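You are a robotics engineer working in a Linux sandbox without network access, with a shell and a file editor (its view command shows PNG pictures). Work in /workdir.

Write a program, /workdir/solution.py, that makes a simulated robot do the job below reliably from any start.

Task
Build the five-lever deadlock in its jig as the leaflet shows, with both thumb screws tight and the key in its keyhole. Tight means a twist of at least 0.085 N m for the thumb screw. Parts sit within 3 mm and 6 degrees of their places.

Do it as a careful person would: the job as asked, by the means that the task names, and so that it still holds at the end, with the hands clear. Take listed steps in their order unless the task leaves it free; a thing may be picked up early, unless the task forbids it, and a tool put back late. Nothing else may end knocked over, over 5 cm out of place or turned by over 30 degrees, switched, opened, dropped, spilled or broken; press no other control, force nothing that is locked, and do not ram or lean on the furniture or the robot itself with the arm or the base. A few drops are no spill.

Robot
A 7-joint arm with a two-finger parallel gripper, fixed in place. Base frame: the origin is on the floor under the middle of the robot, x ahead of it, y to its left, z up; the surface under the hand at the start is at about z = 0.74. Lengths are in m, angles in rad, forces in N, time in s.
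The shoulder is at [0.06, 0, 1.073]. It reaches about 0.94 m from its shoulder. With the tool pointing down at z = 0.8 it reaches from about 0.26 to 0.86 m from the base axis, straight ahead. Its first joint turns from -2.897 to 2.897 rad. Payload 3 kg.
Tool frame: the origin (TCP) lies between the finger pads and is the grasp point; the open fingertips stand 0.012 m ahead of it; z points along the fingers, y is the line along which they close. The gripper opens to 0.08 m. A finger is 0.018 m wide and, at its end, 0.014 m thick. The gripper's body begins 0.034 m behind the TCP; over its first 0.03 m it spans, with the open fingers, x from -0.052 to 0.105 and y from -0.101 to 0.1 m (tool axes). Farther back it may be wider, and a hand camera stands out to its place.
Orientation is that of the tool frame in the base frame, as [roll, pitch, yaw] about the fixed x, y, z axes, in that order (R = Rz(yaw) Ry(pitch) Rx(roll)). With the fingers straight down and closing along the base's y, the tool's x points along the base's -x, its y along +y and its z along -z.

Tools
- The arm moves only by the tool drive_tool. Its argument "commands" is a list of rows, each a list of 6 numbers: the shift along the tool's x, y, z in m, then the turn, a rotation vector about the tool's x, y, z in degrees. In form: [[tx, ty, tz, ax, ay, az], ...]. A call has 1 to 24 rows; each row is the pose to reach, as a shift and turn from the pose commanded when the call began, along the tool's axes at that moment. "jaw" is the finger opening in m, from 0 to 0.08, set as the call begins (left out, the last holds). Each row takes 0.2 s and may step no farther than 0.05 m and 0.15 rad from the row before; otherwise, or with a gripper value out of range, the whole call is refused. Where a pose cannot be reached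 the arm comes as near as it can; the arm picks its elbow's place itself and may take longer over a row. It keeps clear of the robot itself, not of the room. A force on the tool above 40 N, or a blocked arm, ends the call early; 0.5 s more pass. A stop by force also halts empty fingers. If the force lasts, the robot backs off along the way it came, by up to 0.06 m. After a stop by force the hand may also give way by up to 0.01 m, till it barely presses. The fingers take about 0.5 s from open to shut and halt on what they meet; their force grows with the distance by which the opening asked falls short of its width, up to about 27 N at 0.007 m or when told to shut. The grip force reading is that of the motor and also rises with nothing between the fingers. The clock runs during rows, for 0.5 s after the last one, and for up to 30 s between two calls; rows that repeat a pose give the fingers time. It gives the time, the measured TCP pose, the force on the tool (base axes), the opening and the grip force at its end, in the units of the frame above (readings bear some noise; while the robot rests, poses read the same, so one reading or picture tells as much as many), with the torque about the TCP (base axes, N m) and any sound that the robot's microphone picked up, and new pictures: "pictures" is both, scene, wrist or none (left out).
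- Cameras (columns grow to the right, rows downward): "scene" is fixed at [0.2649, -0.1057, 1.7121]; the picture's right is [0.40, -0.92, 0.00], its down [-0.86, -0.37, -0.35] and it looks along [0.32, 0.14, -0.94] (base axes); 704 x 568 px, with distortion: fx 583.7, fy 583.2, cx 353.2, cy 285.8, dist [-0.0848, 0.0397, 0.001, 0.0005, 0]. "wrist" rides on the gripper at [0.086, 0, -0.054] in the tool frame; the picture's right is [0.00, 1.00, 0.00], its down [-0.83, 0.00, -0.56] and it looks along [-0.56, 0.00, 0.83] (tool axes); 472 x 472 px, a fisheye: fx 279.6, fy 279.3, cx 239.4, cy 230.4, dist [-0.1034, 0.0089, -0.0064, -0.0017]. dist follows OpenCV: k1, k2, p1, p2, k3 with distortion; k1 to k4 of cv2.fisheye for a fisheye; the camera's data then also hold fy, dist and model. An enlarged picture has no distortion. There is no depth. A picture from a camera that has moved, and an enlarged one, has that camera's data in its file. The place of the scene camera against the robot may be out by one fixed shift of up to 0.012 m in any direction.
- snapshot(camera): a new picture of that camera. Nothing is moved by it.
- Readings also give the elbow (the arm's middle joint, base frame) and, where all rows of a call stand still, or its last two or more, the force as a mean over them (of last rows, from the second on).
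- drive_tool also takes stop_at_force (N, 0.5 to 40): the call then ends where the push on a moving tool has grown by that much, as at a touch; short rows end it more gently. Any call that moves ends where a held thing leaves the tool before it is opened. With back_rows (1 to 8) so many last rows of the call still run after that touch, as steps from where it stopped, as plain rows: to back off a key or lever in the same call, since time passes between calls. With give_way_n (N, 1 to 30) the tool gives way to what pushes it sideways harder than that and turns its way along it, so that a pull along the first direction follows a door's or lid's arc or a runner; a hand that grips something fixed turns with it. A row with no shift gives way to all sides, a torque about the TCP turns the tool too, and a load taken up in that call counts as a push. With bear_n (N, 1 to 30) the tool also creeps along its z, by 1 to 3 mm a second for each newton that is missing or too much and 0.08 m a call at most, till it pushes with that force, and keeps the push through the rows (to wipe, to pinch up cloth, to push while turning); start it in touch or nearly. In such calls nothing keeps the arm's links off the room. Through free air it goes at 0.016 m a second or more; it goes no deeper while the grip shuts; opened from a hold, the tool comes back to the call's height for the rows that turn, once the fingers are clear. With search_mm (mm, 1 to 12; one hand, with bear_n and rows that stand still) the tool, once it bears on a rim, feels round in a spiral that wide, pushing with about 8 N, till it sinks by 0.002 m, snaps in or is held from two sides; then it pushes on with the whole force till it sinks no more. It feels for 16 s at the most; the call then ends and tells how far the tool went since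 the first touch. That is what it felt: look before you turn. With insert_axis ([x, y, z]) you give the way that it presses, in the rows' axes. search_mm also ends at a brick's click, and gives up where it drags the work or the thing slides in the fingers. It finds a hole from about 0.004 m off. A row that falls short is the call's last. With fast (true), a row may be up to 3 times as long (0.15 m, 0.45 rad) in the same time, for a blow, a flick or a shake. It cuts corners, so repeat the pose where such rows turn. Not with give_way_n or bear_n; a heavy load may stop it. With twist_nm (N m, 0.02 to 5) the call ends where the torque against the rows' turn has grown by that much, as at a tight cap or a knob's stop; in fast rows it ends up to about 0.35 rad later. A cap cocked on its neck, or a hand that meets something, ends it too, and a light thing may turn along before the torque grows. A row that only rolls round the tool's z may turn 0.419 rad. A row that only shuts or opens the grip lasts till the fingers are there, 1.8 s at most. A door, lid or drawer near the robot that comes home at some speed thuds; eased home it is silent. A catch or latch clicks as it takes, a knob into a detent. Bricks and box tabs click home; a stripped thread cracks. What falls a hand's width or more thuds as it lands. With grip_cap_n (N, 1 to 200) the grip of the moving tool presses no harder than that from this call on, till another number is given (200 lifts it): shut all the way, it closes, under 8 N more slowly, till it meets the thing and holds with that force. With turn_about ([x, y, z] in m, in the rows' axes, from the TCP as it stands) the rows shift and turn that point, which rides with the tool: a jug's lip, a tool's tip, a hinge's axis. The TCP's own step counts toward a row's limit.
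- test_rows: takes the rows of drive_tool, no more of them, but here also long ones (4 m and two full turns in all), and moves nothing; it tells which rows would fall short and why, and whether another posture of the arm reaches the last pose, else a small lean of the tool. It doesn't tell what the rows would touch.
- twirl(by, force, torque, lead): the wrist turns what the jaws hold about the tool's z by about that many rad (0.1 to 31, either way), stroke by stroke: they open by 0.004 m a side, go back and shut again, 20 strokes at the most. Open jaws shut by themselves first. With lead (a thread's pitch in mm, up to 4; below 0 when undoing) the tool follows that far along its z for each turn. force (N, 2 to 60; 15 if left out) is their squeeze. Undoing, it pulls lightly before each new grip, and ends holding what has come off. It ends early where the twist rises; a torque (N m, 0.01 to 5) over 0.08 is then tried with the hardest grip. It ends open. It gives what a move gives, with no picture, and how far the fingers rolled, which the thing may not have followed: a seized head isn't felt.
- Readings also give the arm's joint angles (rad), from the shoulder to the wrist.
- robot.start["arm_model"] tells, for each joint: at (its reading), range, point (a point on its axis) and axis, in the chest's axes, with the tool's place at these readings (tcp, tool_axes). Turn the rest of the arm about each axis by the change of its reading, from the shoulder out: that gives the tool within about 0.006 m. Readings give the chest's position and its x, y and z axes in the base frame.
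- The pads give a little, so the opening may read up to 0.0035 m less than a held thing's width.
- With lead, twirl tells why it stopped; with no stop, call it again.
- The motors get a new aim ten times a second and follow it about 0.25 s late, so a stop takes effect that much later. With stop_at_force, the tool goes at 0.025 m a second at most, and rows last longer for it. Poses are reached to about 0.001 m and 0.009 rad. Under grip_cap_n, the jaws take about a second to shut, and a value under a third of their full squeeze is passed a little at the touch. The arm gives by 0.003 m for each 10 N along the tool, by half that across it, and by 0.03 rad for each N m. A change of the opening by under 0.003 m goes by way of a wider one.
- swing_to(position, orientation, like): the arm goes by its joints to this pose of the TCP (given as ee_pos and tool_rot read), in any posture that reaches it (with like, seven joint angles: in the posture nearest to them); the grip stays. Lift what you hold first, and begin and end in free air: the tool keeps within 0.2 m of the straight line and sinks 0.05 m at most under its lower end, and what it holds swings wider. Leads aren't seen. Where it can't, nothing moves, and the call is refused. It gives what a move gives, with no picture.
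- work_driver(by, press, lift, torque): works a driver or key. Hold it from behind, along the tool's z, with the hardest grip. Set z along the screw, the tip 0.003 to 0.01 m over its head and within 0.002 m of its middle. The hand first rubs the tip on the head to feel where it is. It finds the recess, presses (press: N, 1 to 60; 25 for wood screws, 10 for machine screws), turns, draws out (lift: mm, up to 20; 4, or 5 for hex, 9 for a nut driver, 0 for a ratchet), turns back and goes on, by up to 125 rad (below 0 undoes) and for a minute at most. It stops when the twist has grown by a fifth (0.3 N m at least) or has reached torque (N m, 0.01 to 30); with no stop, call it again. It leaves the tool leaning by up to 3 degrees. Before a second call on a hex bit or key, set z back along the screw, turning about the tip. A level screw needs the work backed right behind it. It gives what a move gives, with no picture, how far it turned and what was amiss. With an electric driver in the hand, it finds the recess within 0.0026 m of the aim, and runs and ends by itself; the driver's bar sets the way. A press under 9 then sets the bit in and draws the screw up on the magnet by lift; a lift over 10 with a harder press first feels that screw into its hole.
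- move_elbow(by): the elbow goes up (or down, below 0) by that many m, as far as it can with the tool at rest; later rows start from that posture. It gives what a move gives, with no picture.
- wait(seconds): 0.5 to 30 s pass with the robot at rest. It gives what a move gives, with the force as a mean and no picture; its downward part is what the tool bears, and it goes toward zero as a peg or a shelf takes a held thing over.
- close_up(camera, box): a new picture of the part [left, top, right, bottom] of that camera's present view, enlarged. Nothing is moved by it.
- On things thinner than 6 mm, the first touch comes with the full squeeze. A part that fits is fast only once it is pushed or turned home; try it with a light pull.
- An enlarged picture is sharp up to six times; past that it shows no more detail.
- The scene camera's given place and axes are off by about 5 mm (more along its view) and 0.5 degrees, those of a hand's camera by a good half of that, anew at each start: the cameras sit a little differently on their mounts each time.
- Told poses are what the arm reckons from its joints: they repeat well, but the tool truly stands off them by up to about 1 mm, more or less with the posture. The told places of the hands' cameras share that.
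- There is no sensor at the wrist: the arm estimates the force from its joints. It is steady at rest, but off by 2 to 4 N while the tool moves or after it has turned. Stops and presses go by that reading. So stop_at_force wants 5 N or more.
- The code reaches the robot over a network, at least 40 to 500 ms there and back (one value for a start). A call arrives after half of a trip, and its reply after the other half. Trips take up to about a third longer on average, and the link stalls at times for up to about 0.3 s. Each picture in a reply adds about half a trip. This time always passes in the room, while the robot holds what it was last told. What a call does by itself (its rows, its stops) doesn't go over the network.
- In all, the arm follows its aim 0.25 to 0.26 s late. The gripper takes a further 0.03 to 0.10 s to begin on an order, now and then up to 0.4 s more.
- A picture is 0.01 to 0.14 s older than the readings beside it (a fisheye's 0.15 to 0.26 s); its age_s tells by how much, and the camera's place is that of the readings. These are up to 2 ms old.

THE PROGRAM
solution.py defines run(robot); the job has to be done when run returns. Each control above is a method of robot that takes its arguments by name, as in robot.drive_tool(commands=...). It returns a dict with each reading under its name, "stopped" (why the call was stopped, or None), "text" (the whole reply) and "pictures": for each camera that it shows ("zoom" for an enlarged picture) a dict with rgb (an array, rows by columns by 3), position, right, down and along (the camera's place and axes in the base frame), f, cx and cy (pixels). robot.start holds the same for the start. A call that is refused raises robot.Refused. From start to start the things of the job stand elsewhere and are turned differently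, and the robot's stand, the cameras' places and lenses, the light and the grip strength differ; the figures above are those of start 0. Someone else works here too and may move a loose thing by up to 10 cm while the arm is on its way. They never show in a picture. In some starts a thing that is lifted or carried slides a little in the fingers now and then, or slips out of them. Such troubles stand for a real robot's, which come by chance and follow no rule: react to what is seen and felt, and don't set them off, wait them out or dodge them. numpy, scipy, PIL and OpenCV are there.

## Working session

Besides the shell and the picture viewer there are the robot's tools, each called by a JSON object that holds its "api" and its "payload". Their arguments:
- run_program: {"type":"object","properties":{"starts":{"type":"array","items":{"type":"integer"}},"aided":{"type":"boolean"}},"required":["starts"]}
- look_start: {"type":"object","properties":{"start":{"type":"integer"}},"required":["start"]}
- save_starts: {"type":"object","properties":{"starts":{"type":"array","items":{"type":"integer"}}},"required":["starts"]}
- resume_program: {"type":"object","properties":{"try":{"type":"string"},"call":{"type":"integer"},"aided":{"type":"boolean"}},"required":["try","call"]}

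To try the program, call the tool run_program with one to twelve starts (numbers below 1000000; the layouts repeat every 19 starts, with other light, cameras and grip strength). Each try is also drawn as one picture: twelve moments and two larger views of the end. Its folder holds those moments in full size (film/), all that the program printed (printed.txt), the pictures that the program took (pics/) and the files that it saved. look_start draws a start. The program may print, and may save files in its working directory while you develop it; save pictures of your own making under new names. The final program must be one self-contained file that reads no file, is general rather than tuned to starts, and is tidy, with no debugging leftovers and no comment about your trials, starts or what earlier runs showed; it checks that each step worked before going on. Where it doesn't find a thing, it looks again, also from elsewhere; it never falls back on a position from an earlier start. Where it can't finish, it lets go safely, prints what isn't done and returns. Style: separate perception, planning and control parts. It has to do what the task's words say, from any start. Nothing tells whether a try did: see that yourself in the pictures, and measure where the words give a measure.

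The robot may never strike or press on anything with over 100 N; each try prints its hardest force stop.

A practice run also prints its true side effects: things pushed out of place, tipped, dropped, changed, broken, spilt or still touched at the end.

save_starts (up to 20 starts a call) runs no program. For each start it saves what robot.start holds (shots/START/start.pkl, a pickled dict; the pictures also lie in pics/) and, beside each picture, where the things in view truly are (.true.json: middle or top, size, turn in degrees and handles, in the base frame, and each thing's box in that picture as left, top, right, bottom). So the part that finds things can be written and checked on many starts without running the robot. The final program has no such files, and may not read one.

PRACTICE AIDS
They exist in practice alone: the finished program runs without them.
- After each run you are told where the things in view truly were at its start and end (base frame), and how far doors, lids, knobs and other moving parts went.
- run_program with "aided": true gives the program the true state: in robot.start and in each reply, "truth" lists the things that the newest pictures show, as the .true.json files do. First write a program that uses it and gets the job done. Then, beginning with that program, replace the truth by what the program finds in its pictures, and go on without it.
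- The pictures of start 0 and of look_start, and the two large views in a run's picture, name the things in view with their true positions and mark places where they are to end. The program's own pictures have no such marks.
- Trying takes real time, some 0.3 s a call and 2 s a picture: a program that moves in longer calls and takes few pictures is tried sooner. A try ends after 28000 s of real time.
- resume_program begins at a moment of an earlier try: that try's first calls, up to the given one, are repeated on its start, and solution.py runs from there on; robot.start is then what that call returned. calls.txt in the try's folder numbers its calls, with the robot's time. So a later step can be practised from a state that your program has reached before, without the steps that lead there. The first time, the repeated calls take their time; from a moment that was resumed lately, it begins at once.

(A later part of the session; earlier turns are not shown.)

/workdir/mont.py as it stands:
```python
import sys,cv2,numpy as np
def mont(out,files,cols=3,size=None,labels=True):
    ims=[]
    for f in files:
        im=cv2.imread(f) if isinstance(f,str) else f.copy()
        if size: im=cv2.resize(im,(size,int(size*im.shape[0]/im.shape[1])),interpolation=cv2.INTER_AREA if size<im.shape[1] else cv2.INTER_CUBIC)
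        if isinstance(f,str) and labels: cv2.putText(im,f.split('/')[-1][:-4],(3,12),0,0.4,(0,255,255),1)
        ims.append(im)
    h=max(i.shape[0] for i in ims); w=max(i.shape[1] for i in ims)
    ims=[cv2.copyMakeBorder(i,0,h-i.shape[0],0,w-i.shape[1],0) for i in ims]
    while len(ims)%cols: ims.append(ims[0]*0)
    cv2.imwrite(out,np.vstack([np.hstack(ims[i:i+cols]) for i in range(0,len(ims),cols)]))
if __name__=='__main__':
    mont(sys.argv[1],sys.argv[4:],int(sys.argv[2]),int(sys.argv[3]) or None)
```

{"api": "run_program", "payload": {"starts": [0,1,2,3,4,5,6,7,8,9], "aided": true}}

```text
start 0: the program ran to its end; ended at 103 s after 81 calls; force stops 0; side effects: none; picture: runs/007_start0/film.png
truly, at the start (base frame, m): lock case middle [0.44, 0.089, 0.753], turned 95.0 degrees; bolt keep middle [0.531, 0.212, 0.758], turned 61.0 degrees; dead bolt middle [0.731, 0.043, 0.749], turned 2.0 degrees; red lever middle [0.626, -0.147, 0.759], turned -89.0 degrees; white lever middle [0.565, -0.063, 0.759], turned -86.0 degrees; blue lever middle [0.69, -0.149, 0.759], turned -90.0 degrees; black lever middle [0.566, -0.149, 0.759], turned -90.0 degrees; green lever middle [0.628, -0.061, 0.759], turned -82.0 degrees; spacer plate middle [0.688, -0.073, 0.759], turned -90.0 degrees; cover plate middle [0.698, 0.257, 0.759], turned -85.0 degrees; lever key middle [0.736, -0.157, 0.784], turned -90.0 degrees; thumb screw middle [0.536, 0.125, 0.75], turned -53.0 degrees; thumb screw middle [0.57, 0.003, 0.761], turned 55.0 degrees; locking bar middle [0.576, 0.443, 0.76], turned -90.0 degrees
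truly, at the end (base frame, m): lock case middle [0.44, 0.089, 0.753], turned 95.0 degrees; bolt keep middle [0.531, 0.212, 0.758], turned 61.0 degrees; dead bolt middle [0.731, 0.043, 0.749], turned 2.0 degrees; red lever middle [0.626, -0.147, 0.759], turned -89.0 degrees; white lever middle [0.565, -0.063, 0.759], turned -86.0 degrees; blue lever middle [0.69, -0.149, 0.759], turned -90.0 degrees; black lever middle [0.566, -0.149, 0.759], turned -90.0 degrees; green lever middle [0.628, -0.061, 0.759], turned -82.0 degrees; spacer plate middle [0.688, -0.073, 0.759], turned -90.0 degrees; cover plate middle [0.698, 0.257, 0.759], turned -85.0 degrees; lever key middle [0.736, -0.157, 0.784], turned -90.0 degrees; thumb screw middle [0.536, 0.125, 0.75], turned -53.0 degrees; thumb screw middle [0.57, 0.003, 0.761], turned 55.0 degrees; rivet middle [0.576, 0.395, 0.765], turned -90.0 degrees; locking bar middle [0.576, 0.443, 0.76], turned -90.0 degrees; rivet middle [0.624, 0.395, 0.765], turned -90.0 degrees

start 1: the program ran to its end; ended at 88 s after 81 calls; force stops 0; side effects: none; picture: runs/007_start1/film.png
truly, at the start (base frame, m): lock case middle [0.139, 0.525, 0.753], turned 161.0 degrees; bolt keep middle [0.448, 0.635, 0.75], turned 96.0 degrees; dead bolt middle [0.27, 0.532, 0.749], turned 105.0 degrees; red lever middle [0.514, 0.445, 0.759], turned -45.0 degrees; white lever middle [0.417, 0.454, 0.759], turned -46.0 degrees; blue lever middle [0.558, 0.489, 0.759], turned -45.0 degrees; black lever middle [0.462, 0.396, 0.758], turned -45.0 degrees; green lever middle [0.46, 0.499, 0.759], turned -45.0 degrees; spacer plate middle [0.49, 0.53, 0.754], turned -46.0 degrees; cover plate middle [0.277, 0.795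, 0.759], turned -45.0 degrees; lever key middle [0.596, 0.516, 0.784], turned -45.0 degrees; thumb screw middle [0.382, 0.379, 0.75], turned -51.0 degrees; thumb screw middle [0.666, 0.599, 0.75], turned 24.0 degrees; contact rotor middle [0.484, 0.19, 0.757], turned -45.0 degrees; detent ring middle [0.444, 0.229, 0.752], turned -45.0 degrees; switch base middle [0.521, 0.142, 0.76], turned -33.0 degrees
truly, at the end (base frame, m): lock case middle [0.139, 0.525, 0.753], turned 161.0 degrees; bolt keep middle [0.448, 0.635, 0.75], turned 96.0 degrees; dead bolt middle [0.27, 0.532, 0.749], turned 105.0 degrees; red lever middle [0.514, 0.445, 0.759], turned -45.0 degrees; white lever middle [0.417, 0.454, 0.759], turned -46.0 degrees; blue lever middle [0.558, 0.489, 0.759], turned -45.0 degrees; black lever middle [0.462, 0.396, 0.758], turned -45.0 degrees; green lever middle [0.46, 0.499, 0.759], turned -45.0 degrees; spacer plate middle [0.49, 0.53, 0.754], turned -46.0 degrees; cover plate middle [0.277, 0.795, 0.759], turned -45.0 degrees; lever key middle [0.596, 0.516, 0.784], turned -45.0 degrees; thumb screw middle [0.382, 0.379, 0.75], turned -51.0 degrees; thumb screw middle [0.666, 0.599, 0.75], turned 24.0 degrees; rivet middle [0.092, 0.793, 0.765], turned -45.0 degrees; locking bar middle [0.058, 0.827, 0.76], turned -45.0 degrees; rivet middle [0.126, 0.827, 0.765], turned -45.0 degrees

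start 2: the program ran to its end; ended at 103 s after 81 calls; force stops 0; side effects: none; picture: runs/007_start2/film.png
truly, at the start (base frame, m): lock case middle [0.21, 0.638, 0.759], turned 159.0 degrees; bolt keep middle [0.524, 0.632, 0.75], turned 83.0 degrees; dead bolt middle [0.487, 0.752, 0.749], turned -30.0 degrees; red lever middle [0.585, 0.445, 0.759], turned -45.0 degrees; white lever middle [0.487, 0.455, 0.759], turned -45.0 degrees; blue lever middle [0.629, 0.489, 0.759], turned -45.0 degrees; black lever middle [0.541, 0.401, 0.759], turned -45.0 degrees; green lever middle [0.531, 0.499, 0.759], turned -45.0 degrees; spacer plate middle [0.572, 0.542, 0.759], turned -43.0 degrees; cover plate middle [0.344, 0.785, 0.759], turned -36.0 degrees; lever key middle [0.667, 0.515, 0.784], turned -45.0 degrees; thumb screw middle [0.355, 0.635, 0.761], turned -3.0 degrees; thumb screw middle [0.343, 0.428, 0.75], turned -145.0 degrees; detent ring middle [0.515, 0.229, 0.752], turned -45.0 degrees
truly, at the end (base frame, m): lock case middle [0.21, 0.638, 0.759], turned 159.0 degrees; bolt keep middle [0.524, 0.632, 0.75], turned 83.0 degrees; dead bolt middle [0.487, 0.752, 0.749], turned -30.0 degrees; red lever middle [0.585, 0.445, 0.759], turned -45.0 degrees; white lever middle [0.487, 0.455, 0.759], turned -45.0 degrees; blue lever middle [0.629, 0.489, 0.759], turned -45.0 degrees; black lever middle [0.541, 0.401, 0.759], turned -45.0 degrees; green lever middle [0.531, 0.499, 0.759], turned -45.0 degrees; spacer plate middle [0.572, 0.542, 0.759], turned -43.0 degrees; cover plate middle [0.344, 0.785, 0.759], turned -36.0 degrees; lever key middle [0.667, 0.515, 0.784], turned -45.0 degrees; thumb screw middle [0.355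, 0.635, 0.761], turned -3.0 degrees; thumb screw middle [0.343, 0.428, 0.75], turned -145.0 degrees; rivet middle [0.163, 0.793, 0.765], turned -45.0 degrees; locking bar middle [0.129, 0.827, 0.76], turned -45.0 degrees; rivet middle [0.197, 0.827, 0.765], turned -45.0 degrees

start 3: the program ran to its end; ended at 89 s after 81 calls; force stops 0; side effects: none; picture: runs/007_start3/film.png
truly, at the start (base frame, m): lock case middle [0.512, 0.144, 0.76], turned -125.0 degrees; bolt keep middle [0.495, -0.034, 0.75], turned -37.0 degrees; dead bolt middle [0.626, 0.161, 0.757], turned 62.0 degrees; red lever middle [0.628, -0.249, 0.759], turned -90.0 degrees; white lever middle [0.568, -0.174, 0.759], turned -89.0 degrees; blue lever middle [0.69, -0.249, 0.759], turned -90.0 degrees; black lever middle [0.566, -0.249, 0.759], turned -90.0 degrees; green lever middle [0.622, -0.167, 0.759], turned -87.0 degrees; spacer plate middle [0.688, -0.173, 0.759], turned -90.0 degrees; cover plate middle [0.708, 0.166, 0.759], turned -90.0 degrees; lever key middle [0.736, -0.257, 0.784], turned -90.0 degrees; thumb screw middle [0.485, 0.05, 0.75], turned -50.0 degrees; thumb screw middle [0.646, 0.077, 0.758], turned 77.0 degrees; contact rotor middle [0.426, -0.408, 0.757], turned -90.0 degrees; detent ring middle [0.426, -0.352, 0.752], turned -90.0 degrees; switch base middle [0.419, -0.468, 0.76], turned -78.0 degrees
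truly, at the end (base frame, m): lock case middle [0.512, 0.144, 0.76], turned -125.0 degrees; bolt keep middle [0.495, -0.034, 0.75], turned -37.0 degrees; dead bolt middle [0.626, 0.161, 0.757], turned 62.0 degrees; red lever middle [0.628, -0.249, 0.759], turned -90.0 degrees; white lever middle [0.568, -0.174, 0.759], turned -89.0 degrees; blue lever middle [0.69, -0.249, 0.759], turned -90.0 degrees; black lever middle [0.566, -0.249, 0.759], turned -90.0 degrees; green lever middle [0.622, -0.167, 0.759], turned -87.0 degrees; spacer plate middle [0.688, -0.173, 0.759], turned -90.0 degrees; cover plate middle [0.708, 0.166, 0.759], turned -90.0 degrees; lever key middle [0.736, -0.257, 0.784], turned -90.0 degrees; thumb screw middle [0.485, 0.05, 0.75], turned -50.0 degrees; thumb screw middle [0.646, 0.077, 0.758], turned 77.0 degrees; rivet middle [0.576, 0.295, 0.765], turned -90.0 degrees; locking bar middle [0.576, 0.343, 0.76], turned -90.0 degrees; rivet middle [0.624, 0.295, 0.765], turned -90.0 degrees

start 4: the program ran to its end; ended at 82 s after 81 calls; force stops 0; side effects: none; picture: runs/007_start4/film.png
truly, at the start (base frame, m): lock case middle [0.259, 0.492, 0.753], turned 6.0 degrees; bolt keep middle [0.13, 0.559, 0.75], turned 157.0 degrees; dead bolt middle [0.242, 0.625, 0.757], turned -126.0 degrees; red lever middle [0.506, 0.439, 0.758], turned -45.0 degrees; white lever middle [0.416, 0.455, 0.759], turned -45.0 degrees; blue lever middle [0.558, 0.489, 0.759], turned -45.0 degrees; black lever middle [0.47, 0.401, 0.759], turned -45.0 degrees; green lever middle [0.46, 0.503, 0.759], turned -48.0 degrees; spacer plate middle [0.508, 0.542, 0.759], turned -46.0 degrees; cover plate middle [0.277,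 0.795, 0.759], turned -45.0 degrees; lever key middle [0.596, 0.516, 0.784], turned -45.0 degrees; thumb screw middle [0.454, 0.603, 0.75], turned 136.0 degrees; thumb screw middle [0.609, 0.569, 0.75], turned -132.0 degrees; rivet middle [0.092, 0.793, 0.765], turned -45.0 degrees; rivet middle [0.126, 0.827, 0.765], turned -45.0 degrees; locking bar middle [0.058, 0.827, 0.76], turned -45.0 degrees
truly, at the end (base frame, m): lock case middle [0.259, 0.492, 0.753], turned 6.0 degrees; bolt keep middle [0.13, 0.559, 0.75], turned 157.0 degrees; dead bolt middle [0.242, 0.625, 0.757], turned -126.0 degrees; red lever middle [0.506, 0.439, 0.758], turned -45.0 degrees; white lever middle [0.416, 0.455, 0.759], turned -45.0 degrees; blue lever middle [0.558, 0.489, 0.759], turned -45.0 degrees; black lever middle [0.47, 0.401, 0.759], turned -45.0 degrees; green lever middle [0.46, 0.503, 0.759], turned -48.0 degrees; spacer plate middle [0.508, 0.542, 0.759], turned -46.0 degrees; cover plate middle [0.277, 0.795, 0.759], turned -45.0 degrees; lever key middle [0.596, 0.516, 0.784], turned -45.0 degrees; thumb screw middle [0.454, 0.603, 0.75], turned 136.0 degrees; thumb screw middle [0.609, 0.569, 0.75], turned -132.0 degrees; rivet middle [0.092, 0.793, 0.765], turned -45.0 degrees; locking bar middle [0.058, 0.827, 0.76], turned -45.0 degrees; rivet middle [0.126, 0.827, 0.765], turned -45.0 degrees

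start 5: the program ran to its end; ended at 115 s after 81 calls; force stops 0; side effects: none; picture: runs/007_start5/film.png
truly, at the start (base frame, m): lock case middle [0.52, 0.305, 0.761], turned -176.0 degrees; bolt keep middle [0.415, 0.153, 0.75], turned -99.0 degrees; dead bolt middle [0.514, 0.403, 0.753], turned -173.0 degrees; red lever middle [0.628, -0.099, 0.759], turned -90.0 degrees; white lever middle [0.557, -0.011, 0.758], turned -90.0 degrees; blue lever middle [0.69, -0.099, 0.759], turned -90.0 degrees; black lever middle [0.57, -0.096, 0.759], turned -88.0 degrees; green lever middle [0.617, -0.022, 0.757], turned -90.0 degrees; spacer plate middle [0.692, -0.019, 0.759], turned -97.0 degrees; cover plate middle [0.707, 0.307, 0.759], turned -91.0 degrees; lever key middle [0.736, -0.107, 0.784], turned -90.0 degrees; thumb screw middle [0.697, 0.145, 0.75], turned -173.0 degrees; thumb screw middle [0.416, -0.14, 0.75], turned 84.0 degrees; rivet middle [0.576, 0.445, 0.765], turned -90.0 degrees; locking bar middle [0.576, 0.493, 0.76], turned -90.0 degrees; rivet middle [0.624, 0.445, 0.765], turned -90.0 degrees
truly, at the end (base frame, m): lock case middle [0.52, 0.305, 0.761], turned -176.0 degrees; bolt keep middle [0.415, 0.153, 0.75], turned -99.0 degrees; dead bolt middle [0.514, 0.403, 0.753], turned -173.0 degrees; red lever middle [0.628, -0.099, 0.759], turned -90.0 degrees; white lever middle [0.557, -0.011, 0.758], turned -90.0 degrees; blue lever middle [0.69, -0.099, 0.759], turned -90.0 degrees; black lever middle [0.57, -0.096, 0.759], turned -88.0 degrees; green lever middle [0.617, -0.022, 0.757], turned -90.0 degrees; spacer plate middle [0.692, -0.019, 0.759], turned -97.0 degrees; cover plate middle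 [0.707, 0.307, 0.759], turned -91.0 degrees; lever key middle [0.736, -0.107, 0.784], turned -90.0 degrees; thumb screw middle [0.697, 0.145, 0.75], turned -173.0 degrees; thumb screw middle [0.416, -0.14, 0.75], turned 84.0 degrees; rivet middle [0.576, 0.445, 0.765], turned -90.0 degrees; locking bar middle [0.576, 0.493, 0.76], turned -90.0 degrees; rivet middle [0.624, 0.445, 0.765], turned -90.0 degrees

start 6: the program ran to its end; ended at 99 s after 81 calls; force stops 0; side effects: none; picture: runs/007_start6/film.png
truly, at the start (base frame, m): lock case middle [0.5, 0.396, 0.761], turned 57.0 degrees; bolt keep middle [0.688, 0.121, 0.75], turned -76.0 degrees; dead bolt middle [0.47, 0.223, 0.755], turned -167.0 degrees; red lever middle [0.568, -0.048, 0.758], turned -90.0 degrees; white lever middle [0.508, 0.036, 0.759], turned -90.0 degrees; blue lever middle [0.64, -0.049, 0.759], turned -90.0 degrees; black lever middle [0.516, -0.049, 0.759], turned -90.0 degrees; green lever middle [0.582, 0.029, 0.759], turned -85.0 degrees; spacer plate middle [0.638, 0.027, 0.759], turned -90.0 degrees; cover plate middle [0.649, 0.362, 0.759], turned -90.0 degrees; lever key middle [0.686, -0.057, 0.784], turned -90.0 degrees; thumb screw middle [0.402, 0.097, 0.75], turned 142.0 degrees; thumb screw middle [0.437, 0.144, 0.75], turned -44.0 degrees; face cap middle [0.446, -0.164, 0.753], turned -90.0 degrees; ignition housing middle [0.446, -0.247, 0.769], turned -100.0 degrees; detent ring middle [0.376, -0.152, 0.752], turned -90.0 degrees
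truly, at the end (base frame, m): lock case middle [0.5, 0.396, 0.761], turned 57.0 degrees; bolt keep middle [0.688, 0.121, 0.75], turned -76.0 degrees; dead bolt middle [0.47, 0.223, 0.755], turned -167.0 degrees; red lever middle [0.568, -0.048, 0.758], turned -90.0 degrees; white lever middle [0.508, 0.036, 0.759], turned -90.0 degrees; blue lever middle [0.64, -0.049, 0.759], turned -90.0 degrees; black lever middle [0.516, -0.049, 0.759], turned -90.0 degrees; green lever middle [0.582, 0.029, 0.759], turned -85.0 degrees; spacer plate middle [0.638, 0.027, 0.759], turned -90.0 degrees; cover plate middle [0.649, 0.362, 0.759], turned -90.0 degrees; lever key middle [0.686, -0.057, 0.784], turned -90.0 degrees; thumb screw middle [0.402, 0.097, 0.75], turned 142.0 degrees; thumb screw middle [0.437, 0.144, 0.75], turned -44.0 degrees; rivet middle [0.526, 0.495, 0.765], turned -90.0 degrees; locking bar middle [0.526, 0.543, 0.76], turned -90.0 degrees; rivet middle [0.574, 0.495, 0.765], turned -90.0 degrees

start 7: the program ran to its end; ended at 128 s after 81 calls; force stops 0; side effects: none; picture: runs/007_start7/film.png
truly, at the start (base frame, m): lock case middle [0.482, 0.205, 0.758], turned -21.0 degrees; bolt keep middle [0.729, -0.057, 0.75], turned 173.0 degrees; dead bolt middle [0.496, 0.073, 0.754], turned -133.0 degrees; red lever middle [0.628, -0.249, 0.759], turned -90.0 degrees; white lever middle [0.566, -0.173, 0.759], turned -90.0 degrees; blue lever middle [0.69, -0.249, 0.759], turned -90.0 degrees; black lever middle [0.566, -0.249, 0.759], turned -90.0 degrees; green lever middle [0.618, -0.164, 0.758], turned -83.0 degrees; spacer plate middle [0.67, -0.158, 0.749], turned -90.0 degrees; cover plate middle [0.708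, 0.166, 0.759], turned -90.0 degrees; lever key middle [0.736, -0.257, 0.784], turned -90.0 degrees; thumb screw middle [0.585, 0.007, 0.761], turned -13.0 degrees; thumb screw middle [0.511, 0.005, 0.75], turned -52.0 degrees; rivet middle [0.576, 0.295, 0.765], turned -90.0 degrees; locking bar middle [0.576, 0.343, 0.76], turned -90.0 degrees; lock cylinder middle [0.576, 0.391, 0.758], turned -90.0 degrees
truly, at the end (base frame, m): lock case middle [0.482, 0.205, 0.758], turned -21.0 degrees; bolt keep middle [0.729, -0.057, 0.75], turned 173.0 degrees; dead bolt middle [0.496, 0.073, 0.754], turned -133.0 degrees; red lever middle [0.628, -0.249, 0.759], turned -90.0 degrees; white lever middle [0.566, -0.173, 0.759], turned -90.0 degrees; blue lever middle [0.69, -0.249, 0.759], turned -90.0 degrees; black lever middle [0.566, -0.249, 0.759], turned -90.0 degrees; green lever middle [0.618, -0.164, 0.758], turned -83.0 degrees; spacer plate middle [0.67, -0.158, 0.749], turned -90.0 degrees; cover plate middle [0.708, 0.166, 0.759], turned -90.0 degrees; lever key middle [0.736, -0.257, 0.784], turned -90.0 degrees; thumb screw middle [0.585, 0.007, 0.761], turned -13.0 degrees; thumb screw middle [0.511, 0.005, 0.75], turned -52.0 degrees; rivet middle [0.576, 0.295, 0.765], turned -90.0 degrees; locking bar middle [0.576, 0.343, 0.76], turned -90.0 degrees; rivet middle [0.624, 0.295, 0.765], turned -90.0 degrees

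start 8: the program ran to its end; ended at 85 s after 81 calls; force stops 0; side effects: none; picture: runs/007_start8/film.png
truly, at the start (base frame, m): lock case middle [0.183, 0.599, 0.753], turned -91.0 degrees; bolt keep middle [0.282, 0.5, 0.75], turned -150.0 degrees; dead bolt middle [0.436, 0.765, 0.753], turned 177.0 degrees; red lever middle [0.549, 0.48, 0.759], turned -45.0 degrees; white lever middle [0.447, 0.493, 0.759], turned -45.0 degrees; blue lever middle [0.593, 0.524, 0.759], turned -45.0 degrees; black lever middle [0.503, 0.435, 0.759], turned -46.0 degrees; green lever middle [0.496, 0.534, 0.759], turned -45.0 degrees; spacer plate middle [0.549, 0.595, 0.749], turned -47.0 degrees; cover plate middle [0.311, 0.821, 0.759], turned -46.0 degrees; lever key middle [0.631, 0.551, 0.784], turned -45.0 degrees; thumb screw middle [0.414, 0.632, 0.757], turned 135.0 degrees; thumb screw middle [0.463, 0.653, 0.75], turned -18.0 degrees; detent ring middle [0.479, 0.265, 0.752], turned -45.0 degrees; contact rotor middle [0.519, 0.225, 0.757], turned -45.0 degrees; face cap middle [0.537, 0.306, 0.753], turned -45.0 degrees
truly, at the end (base frame, m): lock case middle [0.183, 0.599, 0.753], turned -91.0 degrees; bolt keep middle [0.282, 0.5, 0.75], turned -150.0 degrees; dead bolt middle [0.436, 0.765, 0.753], turned 177.0 degrees; red lever middle [0.549, 0.48, 0.759], turned -45.0 degrees; white lever middle [0.447, 0.493, 0.759], turned -45.0 degrees; blue lever middle [0.593, 0.524, 0.759], turned -45.0 degrees; black lever middle [0.503, 0.435, 0.759], turned -46.0 degrees; green lever middle [0.496, 0.534, 0.759], turned -45.0 degrees; spacer plate middle [0.549, 0.595, 0.749], turned -47.0 degrees; cover plate middle [0.311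, 0.821, 0.759], turned -46.0 degrees; lever key middle [0.631, 0.551, 0.784], turned -45.0 degrees; thumb screw middle [0.414, 0.632, 0.757], turned 135.0 degrees; thumb screw middle [0.463, 0.653, 0.75], turned -18.0 degrees; rivet middle [0.128, 0.828, 0.765], turned -45.0 degrees; locking bar middle [0.094, 0.862, 0.76], turned -45.0 degrees; rivet middle [0.162, 0.862, 0.765], turned -45.0 degrees

start 9: the program ran to its end; ended at 93 s after 81 calls; force stops 0; side effects: none; picture: runs/007_start9/film.png
truly, at the start (base frame, m): lock case middle [0.54, 0.574, 0.753], turned -124.0 degrees; bolt keep middle [0.48, 0.299, 0.756], turned 161.0 degrees; dead bolt middle [0.312, 0.429, 0.749], turned 143.0 degrees; red lever middle [0.62, 0.339, 0.759], turned -45.0 degrees; white lever middle [0.522, 0.349, 0.759], turned -41.0 degrees; blue lever middle [0.664, 0.383, 0.759], turned -45.0 degrees; black lever middle [0.576, 0.295, 0.759], turned -45.0 degrees; green lever middle [0.559, 0.388, 0.759], turned -56.0 degrees; spacer plate middle [0.609, 0.435, 0.759], turned -45.0 degrees; cover plate middle [0.375, 0.681, 0.759], turned -39.0 degrees; lever key middle [0.702, 0.41, 0.784], turned -45.0 degrees; thumb screw middle [0.424, 0.382, 0.75], turned 178.0 degrees; thumb screw middle [0.437, 0.513, 0.761], turned 54.0 degrees; detent ring middle [0.55, 0.123, 0.752], turned -45.0 degrees; rivet middle [0.198, 0.687, 0.765], turned -45.0 degrees; face cap middle [0.608, 0.164, 0.753], turned -45.0 degrees
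truly, at the end (base frame, m): lock case middle [0.54, 0.574, 0.753], turned -124.0 degrees; bolt keep middle [0.48, 0.299, 0.756], turned 161.0 degrees; dead bolt middle [0.312, 0.429, 0.749], turned 143.0 degrees; red lever middle [0.62, 0.339, 0.759], turned -45.0 degrees; white lever middle [0.522, 0.349, 0.759], turned -41.0 degrees; blue lever middle [0.664, 0.383, 0.759], turned -45.0 degrees; black lever middle [0.576, 0.295, 0.759], turned -45.0 degrees; green lever middle [0.559, 0.388, 0.759], turned -56.0 degrees; spacer plate middle [0.609, 0.435, 0.759], turned -45.0 degrees; cover plate middle [0.375, 0.681, 0.759], turned -39.0 degrees; lever key middle [0.702, 0.41, 0.784], turned -45.0 degrees; thumb screw middle [0.424, 0.382, 0.75], turned 178.0 degrees; thumb screw middle [0.437, 0.513, 0.761], turned 54.0 degrees; rivet middle [0.198, 0.687, 0.765], turned -45.0 degrees; locking bar middle [0.164, 0.721, 0.76], turned -45.0 degrees; rivet middle [0.232, 0.721, 0.765], turned -45.0 degrees
```

{"api": "run_program", "payload": {"starts": [10,11,12,13,14,15,16,17,18], "aided": true}}

```text
start 10: the program ran to its end; ended at 80 s after 81 calls; force stops 0; side effects: none; picture: runs/008_start10/film.png
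truly, at the start (base frame, m): lock case middle [0.528, 0.126, 0.761], turned 19.0 degrees; bolt keep middle [0.413, 0.22, 0.75], turned 116.0 degrees; dead bolt middle [0.766, 0.039, 0.749], turned 151.0 degrees; red lever middle [0.624, -0.193, 0.759], turned -95.0 degrees; white lever middle [0.566, -0.125, 0.759], turned -90.0 degrees; blue lever middle [0.69, -0.199, 0.759], turned -90.0 degrees; black lever middle [0.566, -0.199, 0.759], turned -90.0 degrees; green lever middle [0.625, -0.11, 0.759], turned -92.0 degrees; spacer plate middle [0.688, -0.123, 0.759], turned -90.0 degrees; cover plate middle [0.708, 0.216, 0.759], turned -90.0 degrees; lever key middle [0.736, -0.207, 0.784], turned -90.0 degrees; thumb screw middle [0.616, 0.0, 0.761], turned -72.0 degrees; thumb screw middle [0.624, -0.044, 0.761], turned -58.0 degrees; detent ring middle [0.426, -0.302, 0.752], turned -90.0 degrees; face cap middle [0.496, -0.314, 0.753], turned -90.0 degrees; contact rotor middle [0.426, -0.358, 0.757], turned -90.0 degrees
truly, at the end (base frame, m): lock case middle [0.528, 0.126, 0.761], turned 19.0 degrees; bolt keep middle [0.413, 0.22, 0.75], turned 116.0 degrees; dead bolt middle [0.766, 0.039, 0.749], turned 151.0 degrees; red lever middle [0.624, -0.193, 0.759], turned -95.0 degrees; white lever middle [0.566, -0.125, 0.759], turned -90.0 degrees; blue lever middle [0.69, -0.199, 0.759], turned -90.0 degrees; black lever middle [0.566, -0.199, 0.759], turned -90.0 degrees; green lever middle [0.625, -0.11, 0.759], turned -92.0 degrees; spacer plate middle [0.688, -0.123, 0.759], turned -90.0 degrees; cover plate middle [0.708, 0.216, 0.759], turned -90.0 degrees; lever key middle [0.736, -0.207, 0.784], turned -90.0 degrees; thumb screw middle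 [0.616, 0.0, 0.761], turned -72.0 degrees; thumb screw middle [0.624, -0.044, 0.761], turned -58.0 degrees; rivet middle [0.576, 0.345, 0.765], turned -90.0 degrees; locking bar middle [0.576, 0.393, 0.76], turned -90.0 degrees; rivet middle [0.624, 0.345, 0.765], turned -90.0 degrees

start 11: the program ran to its end; ended at 88 s after 81 calls; force stops 0; side effects: none; picture: runs/008_start11/film.png
truly, at the start (base frame, m): lock case middle [0.294, 0.615, 0.761], turned 151.0 degrees; bolt keep middle [0.385, 0.458, 0.75], turned -175.0 degrees; dead bolt middle [0.292, 0.748, 0.757], turned -61.0 degrees; red lever middle [0.616, 0.407, 0.759], turned -49.0 degrees; white lever middle [0.524, 0.421, 0.759], turned -46.0 degrees; blue lever middle [0.664, 0.453, 0.759], turned -45.0 degrees; black lever middle [0.576, 0.366, 0.759], turned -45.0 degrees; green lever middle [0.566, 0.463, 0.759], turned -45.0 degrees; spacer plate middle [0.613, 0.507, 0.759], turned -46.0 degrees; cover plate middle [0.383, 0.759, 0.759], turned -45.0 degrees; lever key middle [0.702, 0.48, 0.784], turned -45.0 degrees; thumb screw middle [0.371, 0.676, 0.758], turned 13.0 degrees; thumb screw middle [0.6, 0.633, 0.75], turned 46.0 degrees; detent ring middle [0.55, 0.194, 0.752], turned -45.0 degrees
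truly, at the end (base frame, m): lock case middle [0.294, 0.615, 0.761], turned 151.0 degrees; bolt keep middle [0.385, 0.458, 0.75], turned -175.0 degrees; dead bolt middle [0.292, 0.748, 0.757], turned -61.0 degrees; red lever middle [0.616, 0.407, 0.759], turned -49.0 degrees; white lever middle [0.524, 0.421, 0.759], turned -46.0 degrees; blue lever middle [0.664, 0.453, 0.759], turned -45.0 degrees; black lever middle [0.576, 0.366, 0.759], turned -45.0 degrees; green lever middle [0.566, 0.463, 0.759], turned -45.0 degrees; spacer plate middle [0.613, 0.507, 0.759], turned -46.0 degrees; cover plate middle [0.383, 0.759, 0.759], turned -45.0 degrees; lever key middle [0.702, 0.48, 0.784], turned -45.0 degrees; thumb screw middle [0.371, 0.676, 0.758], turned 13.0 degrees; thumb screw middle [0.6, 0.633, 0.75], turned 46.0 degrees; locking bar middle [0.165, 0.791, 0.76], turned -45.0 degrees; rivet middle [0.233, 0.791, 0.765], turned -45.0 degrees; lock cylinder middle [0.131, 0.825, 0.758], turned -45.0 degrees

start 12: the program ran to its end; ended at 95 s after 81 calls; force stops 0; side effects: none; picture: runs/008_start12/film.png
truly, at the start (base frame, m): lock case middle [0.528, -0.221, 0.761], turned -129.0 degrees; bolt keep middle [0.606, -0.267, 0.758], turned -7.0 degrees; dead bolt middle [0.438, -0.143, 0.749], turned 43.0 degrees; red lever middle [0.339, -0.549, 0.759], turned -135.0 degrees; white lever middle [0.349, -0.452, 0.759], turned -135.0 degrees; blue lever middle [0.385, -0.594, 0.759], turned -136.0 degrees; black lever middle [0.295, -0.506, 0.759], turned -135.0 degrees; green lever middle [0.393, -0.496, 0.759], turned -135.0 degrees; spacer plate middle [0.435, -0.538, 0.759], turned -135.0 degrees; cover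 plate middle [0.689, -0.312, 0.759], turned -135.0 degrees; lever key middle [0.41, -0.631, 0.784], turned -135.0 degrees; thumb screw middle [0.401, -0.661, 0.758], turned -144.0 degrees; thumb screw middle [0.53, -0.478, 0.75], turned 101.0 degrees; contact rotor middle [0.084, -0.519, 0.757], turned -135.0 degrees; detent ring middle [0.123, -0.479, 0.752], turned -135.0 degrees; switch base middle [0.036, -0.556, 0.76], turned -123.0 degrees
truly, at the end (base frame, m): lock case middle [0.528, -0.221, 0.761], turned -129.0 degrees; bolt keep middle [0.606, -0.267, 0.758], turned -7.0 degrees; dead bolt middle [0.438, -0.143, 0.749], turned 43.0 degrees; red lever middle [0.339, -0.549, 0.759], turned -135.0 degrees; white lever middle [0.349, -0.452, 0.759], turned -135.0 degrees; blue lever middle [0.385, -0.594, 0.759], turned -136.0 degrees; black lever middle [0.295, -0.506, 0.759], turned -135.0 degrees; green lever middle [0.393, -0.496, 0.759], turned -135.0 degrees; spacer plate middle [0.435, -0.538, 0.759], turned -135.0 degrees; cover plate middle [0.689, -0.312, 0.759], turned -135.0 degrees; lever key middle [0.41, -0.631, 0.784], turned -135.0 degrees; thumb screw middle [0.401, -0.661, 0.758], turned -144.0 degrees; thumb screw middle [0.53, -0.478, 0.75], turned 101.0 degrees; rivet middle [0.687, -0.128, 0.765], turned -135.0 degrees; locking bar middle [0.721, -0.094, 0.76], turned -135.0 degrees; rivet middle [0.721, -0.162, 0.765], turned -135.0 degrees

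start 13: the program ran to its end; ended at 98 s after 81 calls; force stops 0; side effects: none; picture: runs/008_start13/film.png
truly, at the start (base frame, m): lock case middle [0.732, 0.119, 0.753], turned 36.0 degrees; bolt keep middle [0.493, 0.128, 0.75], turned 55.0 degrees; dead bolt middle [0.605, 0.329, 0.757], turned 48.0 degrees; red lever middle [0.628, -0.099, 0.759], turned -90.0 degrees; white lever middle [0.566, -0.023, 0.759], turned -90.0 degrees; blue lever middle [0.69, -0.099, 0.759], turned -90.0 degrees; black lever middle [0.566, -0.099, 0.759], turned -90.0 degrees; green lever middle [0.618, -0.024, 0.758], turned -90.0 degrees; spacer plate middle [0.686, -0.018, 0.759], turned -78.0 degrees; cover plate middle [0.708, 0.316, 0.759], turned -90.0 degrees; lever key middle [0.736, -0.107, 0.784], turned -90.0 degrees; thumb screw middle [0.604, 0.251, 0.758], turned -87.0 degrees; thumb screw middle [0.633, 0.145, 0.761], turned -59.0 degrees; detent ring middle [0.426, -0.202, 0.752], turned -90.0 degrees; face cap middle [0.496, -0.214, 0.753], turned -90.0 degrees; contact rotor middle [0.426, -0.258, 0.757], turned -90.0 degrees
truly, at the end (base frame, m): lock case middle [0.732, 0.119, 0.753], turned 36.0 degrees; bolt keep middle [0.493, 0.128, 0.75], turned 55.0 degrees; dead bolt middle [0.605, 0.329, 0.757], turned 48.0 degrees; red lever middle [0.628, -0.099, 0.759], turned -90.0 degrees; white lever middle [0.566, -0.023, 0.759], turned -90.0 degrees; blue lever middle [0.69, -0.099, 0.759], turned -90.0 degrees; black lever middle [0.566, -0.099, 0.759], turned -90.0 degrees; green lever middle [0.618, -0.024, 0.758], turned -90.0 degrees; spacer plate middle [0.686, -0.018, 0.759], turned -78.0 degrees; cover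 plate middle [0.708, 0.316, 0.759], turned -90.0 degrees; lever key middle [0.736, -0.107, 0.784], turned -90.0 degrees; thumb screw middle [0.604, 0.251, 0.758], turned -87.0 degrees; thumb screw middle [0.633, 0.145, 0.761], turned -59.0 degrees; rivet middle [0.576, 0.445, 0.765], turned -90.0 degrees; locking bar middle [0.576, 0.493, 0.76], turned -90.0 degrees; rivet middle [0.624, 0.445, 0.765], turned -90.0 degrees

start 14: the program ran to its end; ended at 112 s after 81 calls; force stops 0; side effects: none; picture: runs/008_start14/film.png
truly, at the start (base frame, m): lock case middle [0.331, 0.535, 0.76], turned -174.0 degrees; bolt keep middle [0.621, 0.538, 0.75], turned -152.0 degrees; dead bolt middle [0.536, 0.488, 0.758], turned -160.0 degrees; red lever middle [0.691, 0.339, 0.759], turned -45.0 degrees; white lever middle [0.586, 0.356, 0.759], turned -46.0 degrees; blue lever middle [0.73, 0.381, 0.759], turned -43.0 degrees; black lever middle [0.647, 0.295, 0.759], turned -45.0 degrees; green lever middle [0.635, 0.389, 0.759], turned -49.0 degrees; spacer plate middle [0.678, 0.436, 0.759], turned -50.0 degrees; cover plate middle [0.454, 0.689, 0.759], turned -45.0 degrees; lever key middle [0.773, 0.41, 0.784], turned -45.0 degrees; thumb screw middle [0.557, 0.606, 0.75], turned -71.0 degrees; thumb screw middle [0.406, 0.411, 0.75], turned -53.0 degrees; detent ring middle [0.621, 0.123, 0.752], turned -45.0 degrees; contact rotor middle [0.66, 0.084, 0.757], turned -45.0 degrees; face cap middle [0.679, 0.164, 0.753], turned -45.0 degrees
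truly, at the end (base frame, m): lock case middle [0.331, 0.535, 0.76], turned -174.0 degrees; bolt keep middle [0.621, 0.538, 0.75], turned -152.0 degrees; dead bolt middle [0.536, 0.488, 0.758], turned -160.0 degrees; red lever middle [0.691, 0.339, 0.759], turned -45.0 degrees; white lever middle [0.586, 0.356, 0.759], turned -46.0 degrees; blue lever middle [0.73, 0.381, 0.759], turned -43.0 degrees; black lever middle [0.647, 0.295, 0.759], turned -45.0 degrees; green lever middle [0.635, 0.389, 0.759], turned -49.0 degrees; spacer plate middle [0.678, 0.436, 0.759], turned -50.0 degrees; cover plate middle [0.454, 0.689, 0.759], turned -45.0 degrees; lever key middle [0.773, 0.41, 0.784], turned -45.0 degrees; thumb screw middle [0.557, 0.606, 0.75], turned -71.0 degrees; thumb screw middle [0.406, 0.411, 0.75], turned -53.0 degrees; rivet middle [0.269, 0.687, 0.765], turned -45.0 degrees; locking bar middle [0.235, 0.721, 0.76], turned -45.0 degrees; rivet middle [0.303, 0.721, 0.765], turned -45.0 degrees

start 15: the program ran to its end; ended at 96 s after 81 calls; force stops 0; side effects: none; picture: runs/008_start15/film.png
truly, at the start (base frame, m): lock case middle [0.338, 0.298, 0.753], turned 158.0 degrees; bolt keep middle [0.199, 0.579, 0.755], turned 83.0 degrees; dead bolt middle [0.312, 0.61, 0.757], turned -64.0 degrees; red lever middle [0.62, 0.339, 0.759], turned -45.0 degrees; white lever middle [0.522, 0.349, 0.759], turned -45.0 degrees; blue lever middle [0.664, 0.383, 0.759], turned -45.0 degrees; black lever middle [0.576, 0.295, 0.759], turned -45.0 degrees; green lever middle [0.566, 0.393, 0.759], turned -45.0 degrees; spacer plate middle [0.601, 0.44, 0.759], turned -48.0 degrees; cover plate middle [0.377, 0.696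, 0.759], turned -45.0 degrees; lever key middle [0.702, 0.41, 0.784], turned -45.0 degrees; thumb screw middle [0.295, 0.553, 0.758], turned -76.0 degrees; thumb screw middle [0.473, 0.485, 0.761], turned 86.0 degrees; contact rotor middle [0.59, 0.084, 0.757], turned -45.0 degrees; detent ring middle [0.55, 0.123, 0.752], turned -45.0 degrees; switch base middle [0.627, 0.036, 0.76], turned -33.0 degrees
truly, at the end (base frame, m): lock case middle [0.338, 0.298, 0.753], turned 158.0 degrees; bolt keep middle [0.199, 0.579, 0.755], turned 83.0 degrees; dead bolt middle [0.312, 0.61, 0.757], turned -64.0 degrees; red lever middle [0.62, 0.339, 0.759], turned -45.0 degrees; white lever middle [0.522, 0.349, 0.759], turned -45.0 degrees; blue lever middle [0.664, 0.383, 0.759], turned -45.0 degrees; black lever middle [0.576, 0.295, 0.759], turned -45.0 degrees; green lever middle [0.566, 0.393, 0.759], turned -45.0 degrees; spacer plate middle [0.601, 0.44, 0.759], turned -48.0 degrees; cover plate middle [0.377, 0.696, 0.759], turned -45.0 degrees; lever key middle [0.702, 0.41, 0.784], turned -45.0 degrees; thumb screw middle [0.295, 0.553, 0.758], turned -76.0 degrees; thumb screw middle [0.473, 0.485, 0.761], turned 86.0 degrees; locking bar middle [0.164, 0.721, 0.76], turned -45.0 degrees; lock cylinder middle [0.131, 0.755, 0.758], turned -45.0 degrees; shackle middle [0.209, 0.798, 0.78], turned -45.0 degrees

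start 16: the program ran to its end; ended at 80 s after 81 calls; force stops 0; side effects: none; picture: runs/008_start16/film.png
truly, at the start (base frame, m): lock case middle [0.275, 0.652, 0.761], turned 53.0 degrees; bolt keep middle [0.466, 0.597, 0.75], turned 4.0 degrees; dead bolt middle [0.282, 0.488, 0.753], turned -67.0 degrees; red lever middle [0.585, 0.374, 0.759], turned -45.0 degrees; white lever middle [0.487, 0.384, 0.759], turned -45.0 degrees; blue lever middle [0.629, 0.418, 0.759], turned -45.0 degrees; black lever middle [0.541, 0.33, 0.759], turned -45.0 degrees; green lever middle [0.524, 0.428, 0.759], turned -52.0 degrees; spacer plate middle [0.562, 0.476, 0.759], turned -45.0 degrees; cover plate middle [0.348, 0.724, 0.759], turned -45.0 degrees; lever key middle [0.667, 0.445, 0.784], turned -45.0 degrees; thumb screw middle [0.316, 0.573, 0.758], turned 78.0 degrees; thumb screw middle [0.437, 0.511, 0.761], turned -19.0 degrees; face cap middle [0.573, 0.199, 0.753], turned -45.0 degrees; detent ring middle [0.515, 0.158, 0.752], turned -45.0 degrees; contact rotor middle [0.554, 0.119, 0.757], turned -45.0 degrees
truly, at the end (base frame, m): lock case middle [0.275, 0.652, 0.761], turned 53.0 degrees; bolt keep middle [0.466, 0.597, 0.75], turned 4.0 degrees; dead bolt middle [0.282, 0.488, 0.753], turned -67.0 degrees; red lever middle [0.585, 0.374, 0.759], turned -45.0 degrees; white lever middle [0.487, 0.384, 0.759], turned -45.0 degrees; blue lever middle [0.629, 0.418, 0.759], turned -45.0 degrees; black lever middle [0.541, 0.33, 0.759], turned -45.0 degrees; green lever middle [0.524, 0.428, 0.759], turned -52.0 degrees; spacer plate middle [0.562, 0.476, 0.759], turned -45.0 degrees; cover plate middle [0.348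, 0.724, 0.759], turned -45.0 degrees; lever key middle [0.667, 0.445, 0.784], turned -45.0 degrees; thumb screw middle [0.316, 0.573, 0.758], turned 78.0 degrees; thumb screw middle [0.437, 0.511, 0.761], turned -19.0 degrees; rivet middle [0.163, 0.722, 0.765], turned -45.0 degrees; locking bar middle [0.129, 0.756, 0.76], turned -45.0 degrees; rivet middle [0.197, 0.756, 0.765], turned -45.0 degrees

start 17: the program ran to its end; ended at 80 s after 81 calls; force stops 0; side effects: none; picture: runs/008_start17/film.png
truly, at the start (base frame, m): lock case middle [0.35, 0.446, 0.753], turned -45.0 degrees; bolt keep middle [0.577, 0.567, 0.75], turned 157.0 degrees; dead bolt middle [0.475, 0.606, 0.758], turned -38.0 degrees; red lever middle [0.655, 0.374, 0.759], turned -45.0 degrees; white lever middle [0.558, 0.384, 0.759], turned -45.0 degrees; blue lever middle [0.699, 0.418, 0.759], turned -45.0 degrees; black lever middle [0.608, 0.328, 0.759], turned -43.0 degrees; green lever middle [0.602, 0.428, 0.759], turned -45.0 degrees; spacer plate middle [0.638, 0.474, 0.759], turned -58.0 degrees; cover plate middle [0.418, 0.724, 0.759], turned -45.0 degrees; lever key middle [0.737, 0.445, 0.784], turned -45.0 degrees; thumb screw middle [0.443, 0.538, 0.761], turned -66.0 degrees; thumb screw middle [0.687, 0.543, 0.75], turned 6.0 degrees; rivet middle [0.234, 0.722, 0.765], turned -45.0 degrees; rivet middle [0.268, 0.756, 0.765], turned -45.0 degrees
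truly, at the end (base frame, m): lock case middle [0.35, 0.446, 0.753], turned -45.0 degrees; bolt keep middle [0.577, 0.567, 0.75], turned 157.0 degrees; dead bolt middle [0.475, 0.606, 0.758], turned -38.0 degrees; red lever middle [0.655, 0.374, 0.759], turned -45.0 degrees; white lever middle [0.558, 0.384, 0.759], turned -45.0 degrees; blue lever middle [0.699, 0.418, 0.759], turned -45.0 degrees; black lever middle [0.608, 0.328, 0.759], turned -43.0 degrees; green lever middle [0.602, 0.428, 0.759], turned -45.0 degrees; spacer plate middle [0.638, 0.474, 0.759], turned -58.0 degrees; cover plate middle [0.418, 0.724, 0.759], turned -45.0 degrees; lever key middle [0.737, 0.445, 0.784], turned -45.0 degrees; thumb screw middle [0.443, 0.538, 0.761], turned -66.0 degrees; thumb screw middle [0.687, 0.543, 0.75], turned 6.0 degrees; rivet middle [0.234, 0.722, 0.765], turned -45.0 degrees; locking bar middle [0.2, 0.756, 0.76], turned -45.0 degrees; rivet middle [0.268, 0.756, 0.765], turned -45.0 degrees

start 18: the program ran to its end; ended at 130 s after 81 calls; force stops 0; side effects: none; picture: runs/008_start18/film.png
truly, at the start (base frame, m): lock case middle [0.476, 0.014, 0.753], turned -37.0 degrees; bolt keep middle [0.45, -0.086, 0.75], turned -8.0 degrees; dead bolt middle [0.67, -0.071, 0.758], turned 28.0 degrees; red lever middle [0.628, -0.249, 0.759], turned -90.0 degrees; white lever middle [0.563, -0.174, 0.759], turned -87.0 degrees; blue lever middle [0.69, -0.249, 0.759], turned -90.0 degrees; black lever middle [0.566, -0.249, 0.759], turned -90.0 degrees; green lever middle [0.625, -0.165, 0.759], turned -75.0 degrees; spacer plate middle [0.685, -0.17, 0.759], turned -94.0 degrees; cover plate middle [0.698,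 0.163, 0.759], turned -88.0 degrees; lever key middle [0.736, -0.257, 0.784], turned -90.0 degrees; thumb screw middle [0.583, 0.05, 0.761], turned -180.0 degrees; thumb screw middle [0.654, 0.076, 0.758], turned 151.0 degrees; locking bar middle [0.576, 0.343, 0.76], turned -90.0 degrees
truly, at the end (base frame, m): lock case middle [0.476, 0.014, 0.753], turned -37.0 degrees; bolt keep middle [0.45, -0.086, 0.75], turned -8.0 degrees; dead bolt middle [0.67, -0.071, 0.758], turned 28.0 degrees; red lever middle [0.628, -0.249, 0.759], turned -90.0 degrees; white lever middle [0.563, -0.174, 0.759], turned -87.0 degrees; blue lever middle [0.69, -0.249, 0.759], turned -90.0 degrees; black lever middle [0.566, -0.249, 0.759], turned -90.0 degrees; green lever middle [0.625, -0.165, 0.759], turned -75.0 degrees; spacer plate middle [0.685, -0.17, 0.759], turned -94.0 degrees; cover plate middle [0.698, 0.163, 0.759], turned -88.0 degrees; lever key middle [0.736, -0.257, 0.784], turned -90.0 degrees; thumb screw middle [0.583, 0.05, 0.761], turned -180.0 degrees; thumb screw middle [0.654, 0.076, 0.758], turned 151.0 degrees; rivet middle [0.576, 0.295, 0.765], turned -90.0 degrees; locking bar middle [0.576, 0.343, 0.76], turned -90.0 degrees; rivet middle [0.624, 0.295, 0.765], turned -90.0 degrees
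```

```bash
cd /workdir; mkdir -p data; for i in $(seq 0 18); do cp runs/00[78]_start$i/log.pkl data/$i.pkl; done; du -sh data runs; df -h . | tail -1; cd dev; cat > t.py <<'E'
from core1 import *
ims=[];im2=[]
for i in range(19):
    D=pickle.load(open(f'../data/{i}.pkl','rb'))
    ims.append([e for e in D['log'] if e['name']=='leaflet'][0]['pic']['rgb'][...,::-1])
    print(i,[(t['name'][:6],round(t['tilt'])) for t in D['truth'] if t.get('tilt',0)>3 and ('lever' in t['name'] or t['name'] in('thumb screw','spacer plate','cover plate','dead bolt','lock case','bolt keep'))])
print(D['truth'][0])
mont('../pics/a.png',ims,4,500)
E
python t.py
```

```text
567M	data
1.1G	runs
/dev/vda        252G  3.1G   79G   4% /
0 []
1 [('black ', 39), ('spacer', 25)]
2 [('lock c', 7)]
3 [('lock c', 8)]
4 [('red le', 39)]
5 [('dead b', 5), ('white ', 42), ('green ', 34)]
6 [('dead b', 7), ('red le', 38), ('white ', 45)]
7 [('lock c', 5), ('dead b', 7), ('green ', 33)]
8 [('dead b', 6), ('thumb ', 90)]
9 [('bolt k', 10), ('green ', 29)]
10 []
11 []
12 []
13 [('green ', 38)]
14 [('lock c', 8)]
15 [('bolt k', 11)]
16 [('dead b', 5), ('thumb ', 180)]
17 [('dead b', 32)]
18 []
{'name': 'lock case', 'centre': [0.476, 0.014, 0.753], 'size': [0.1, 0.06, 0.026], 'yaw': -37.0, 'tilt': 0, 'foot_top_z': [0.74, 0.766]}
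```

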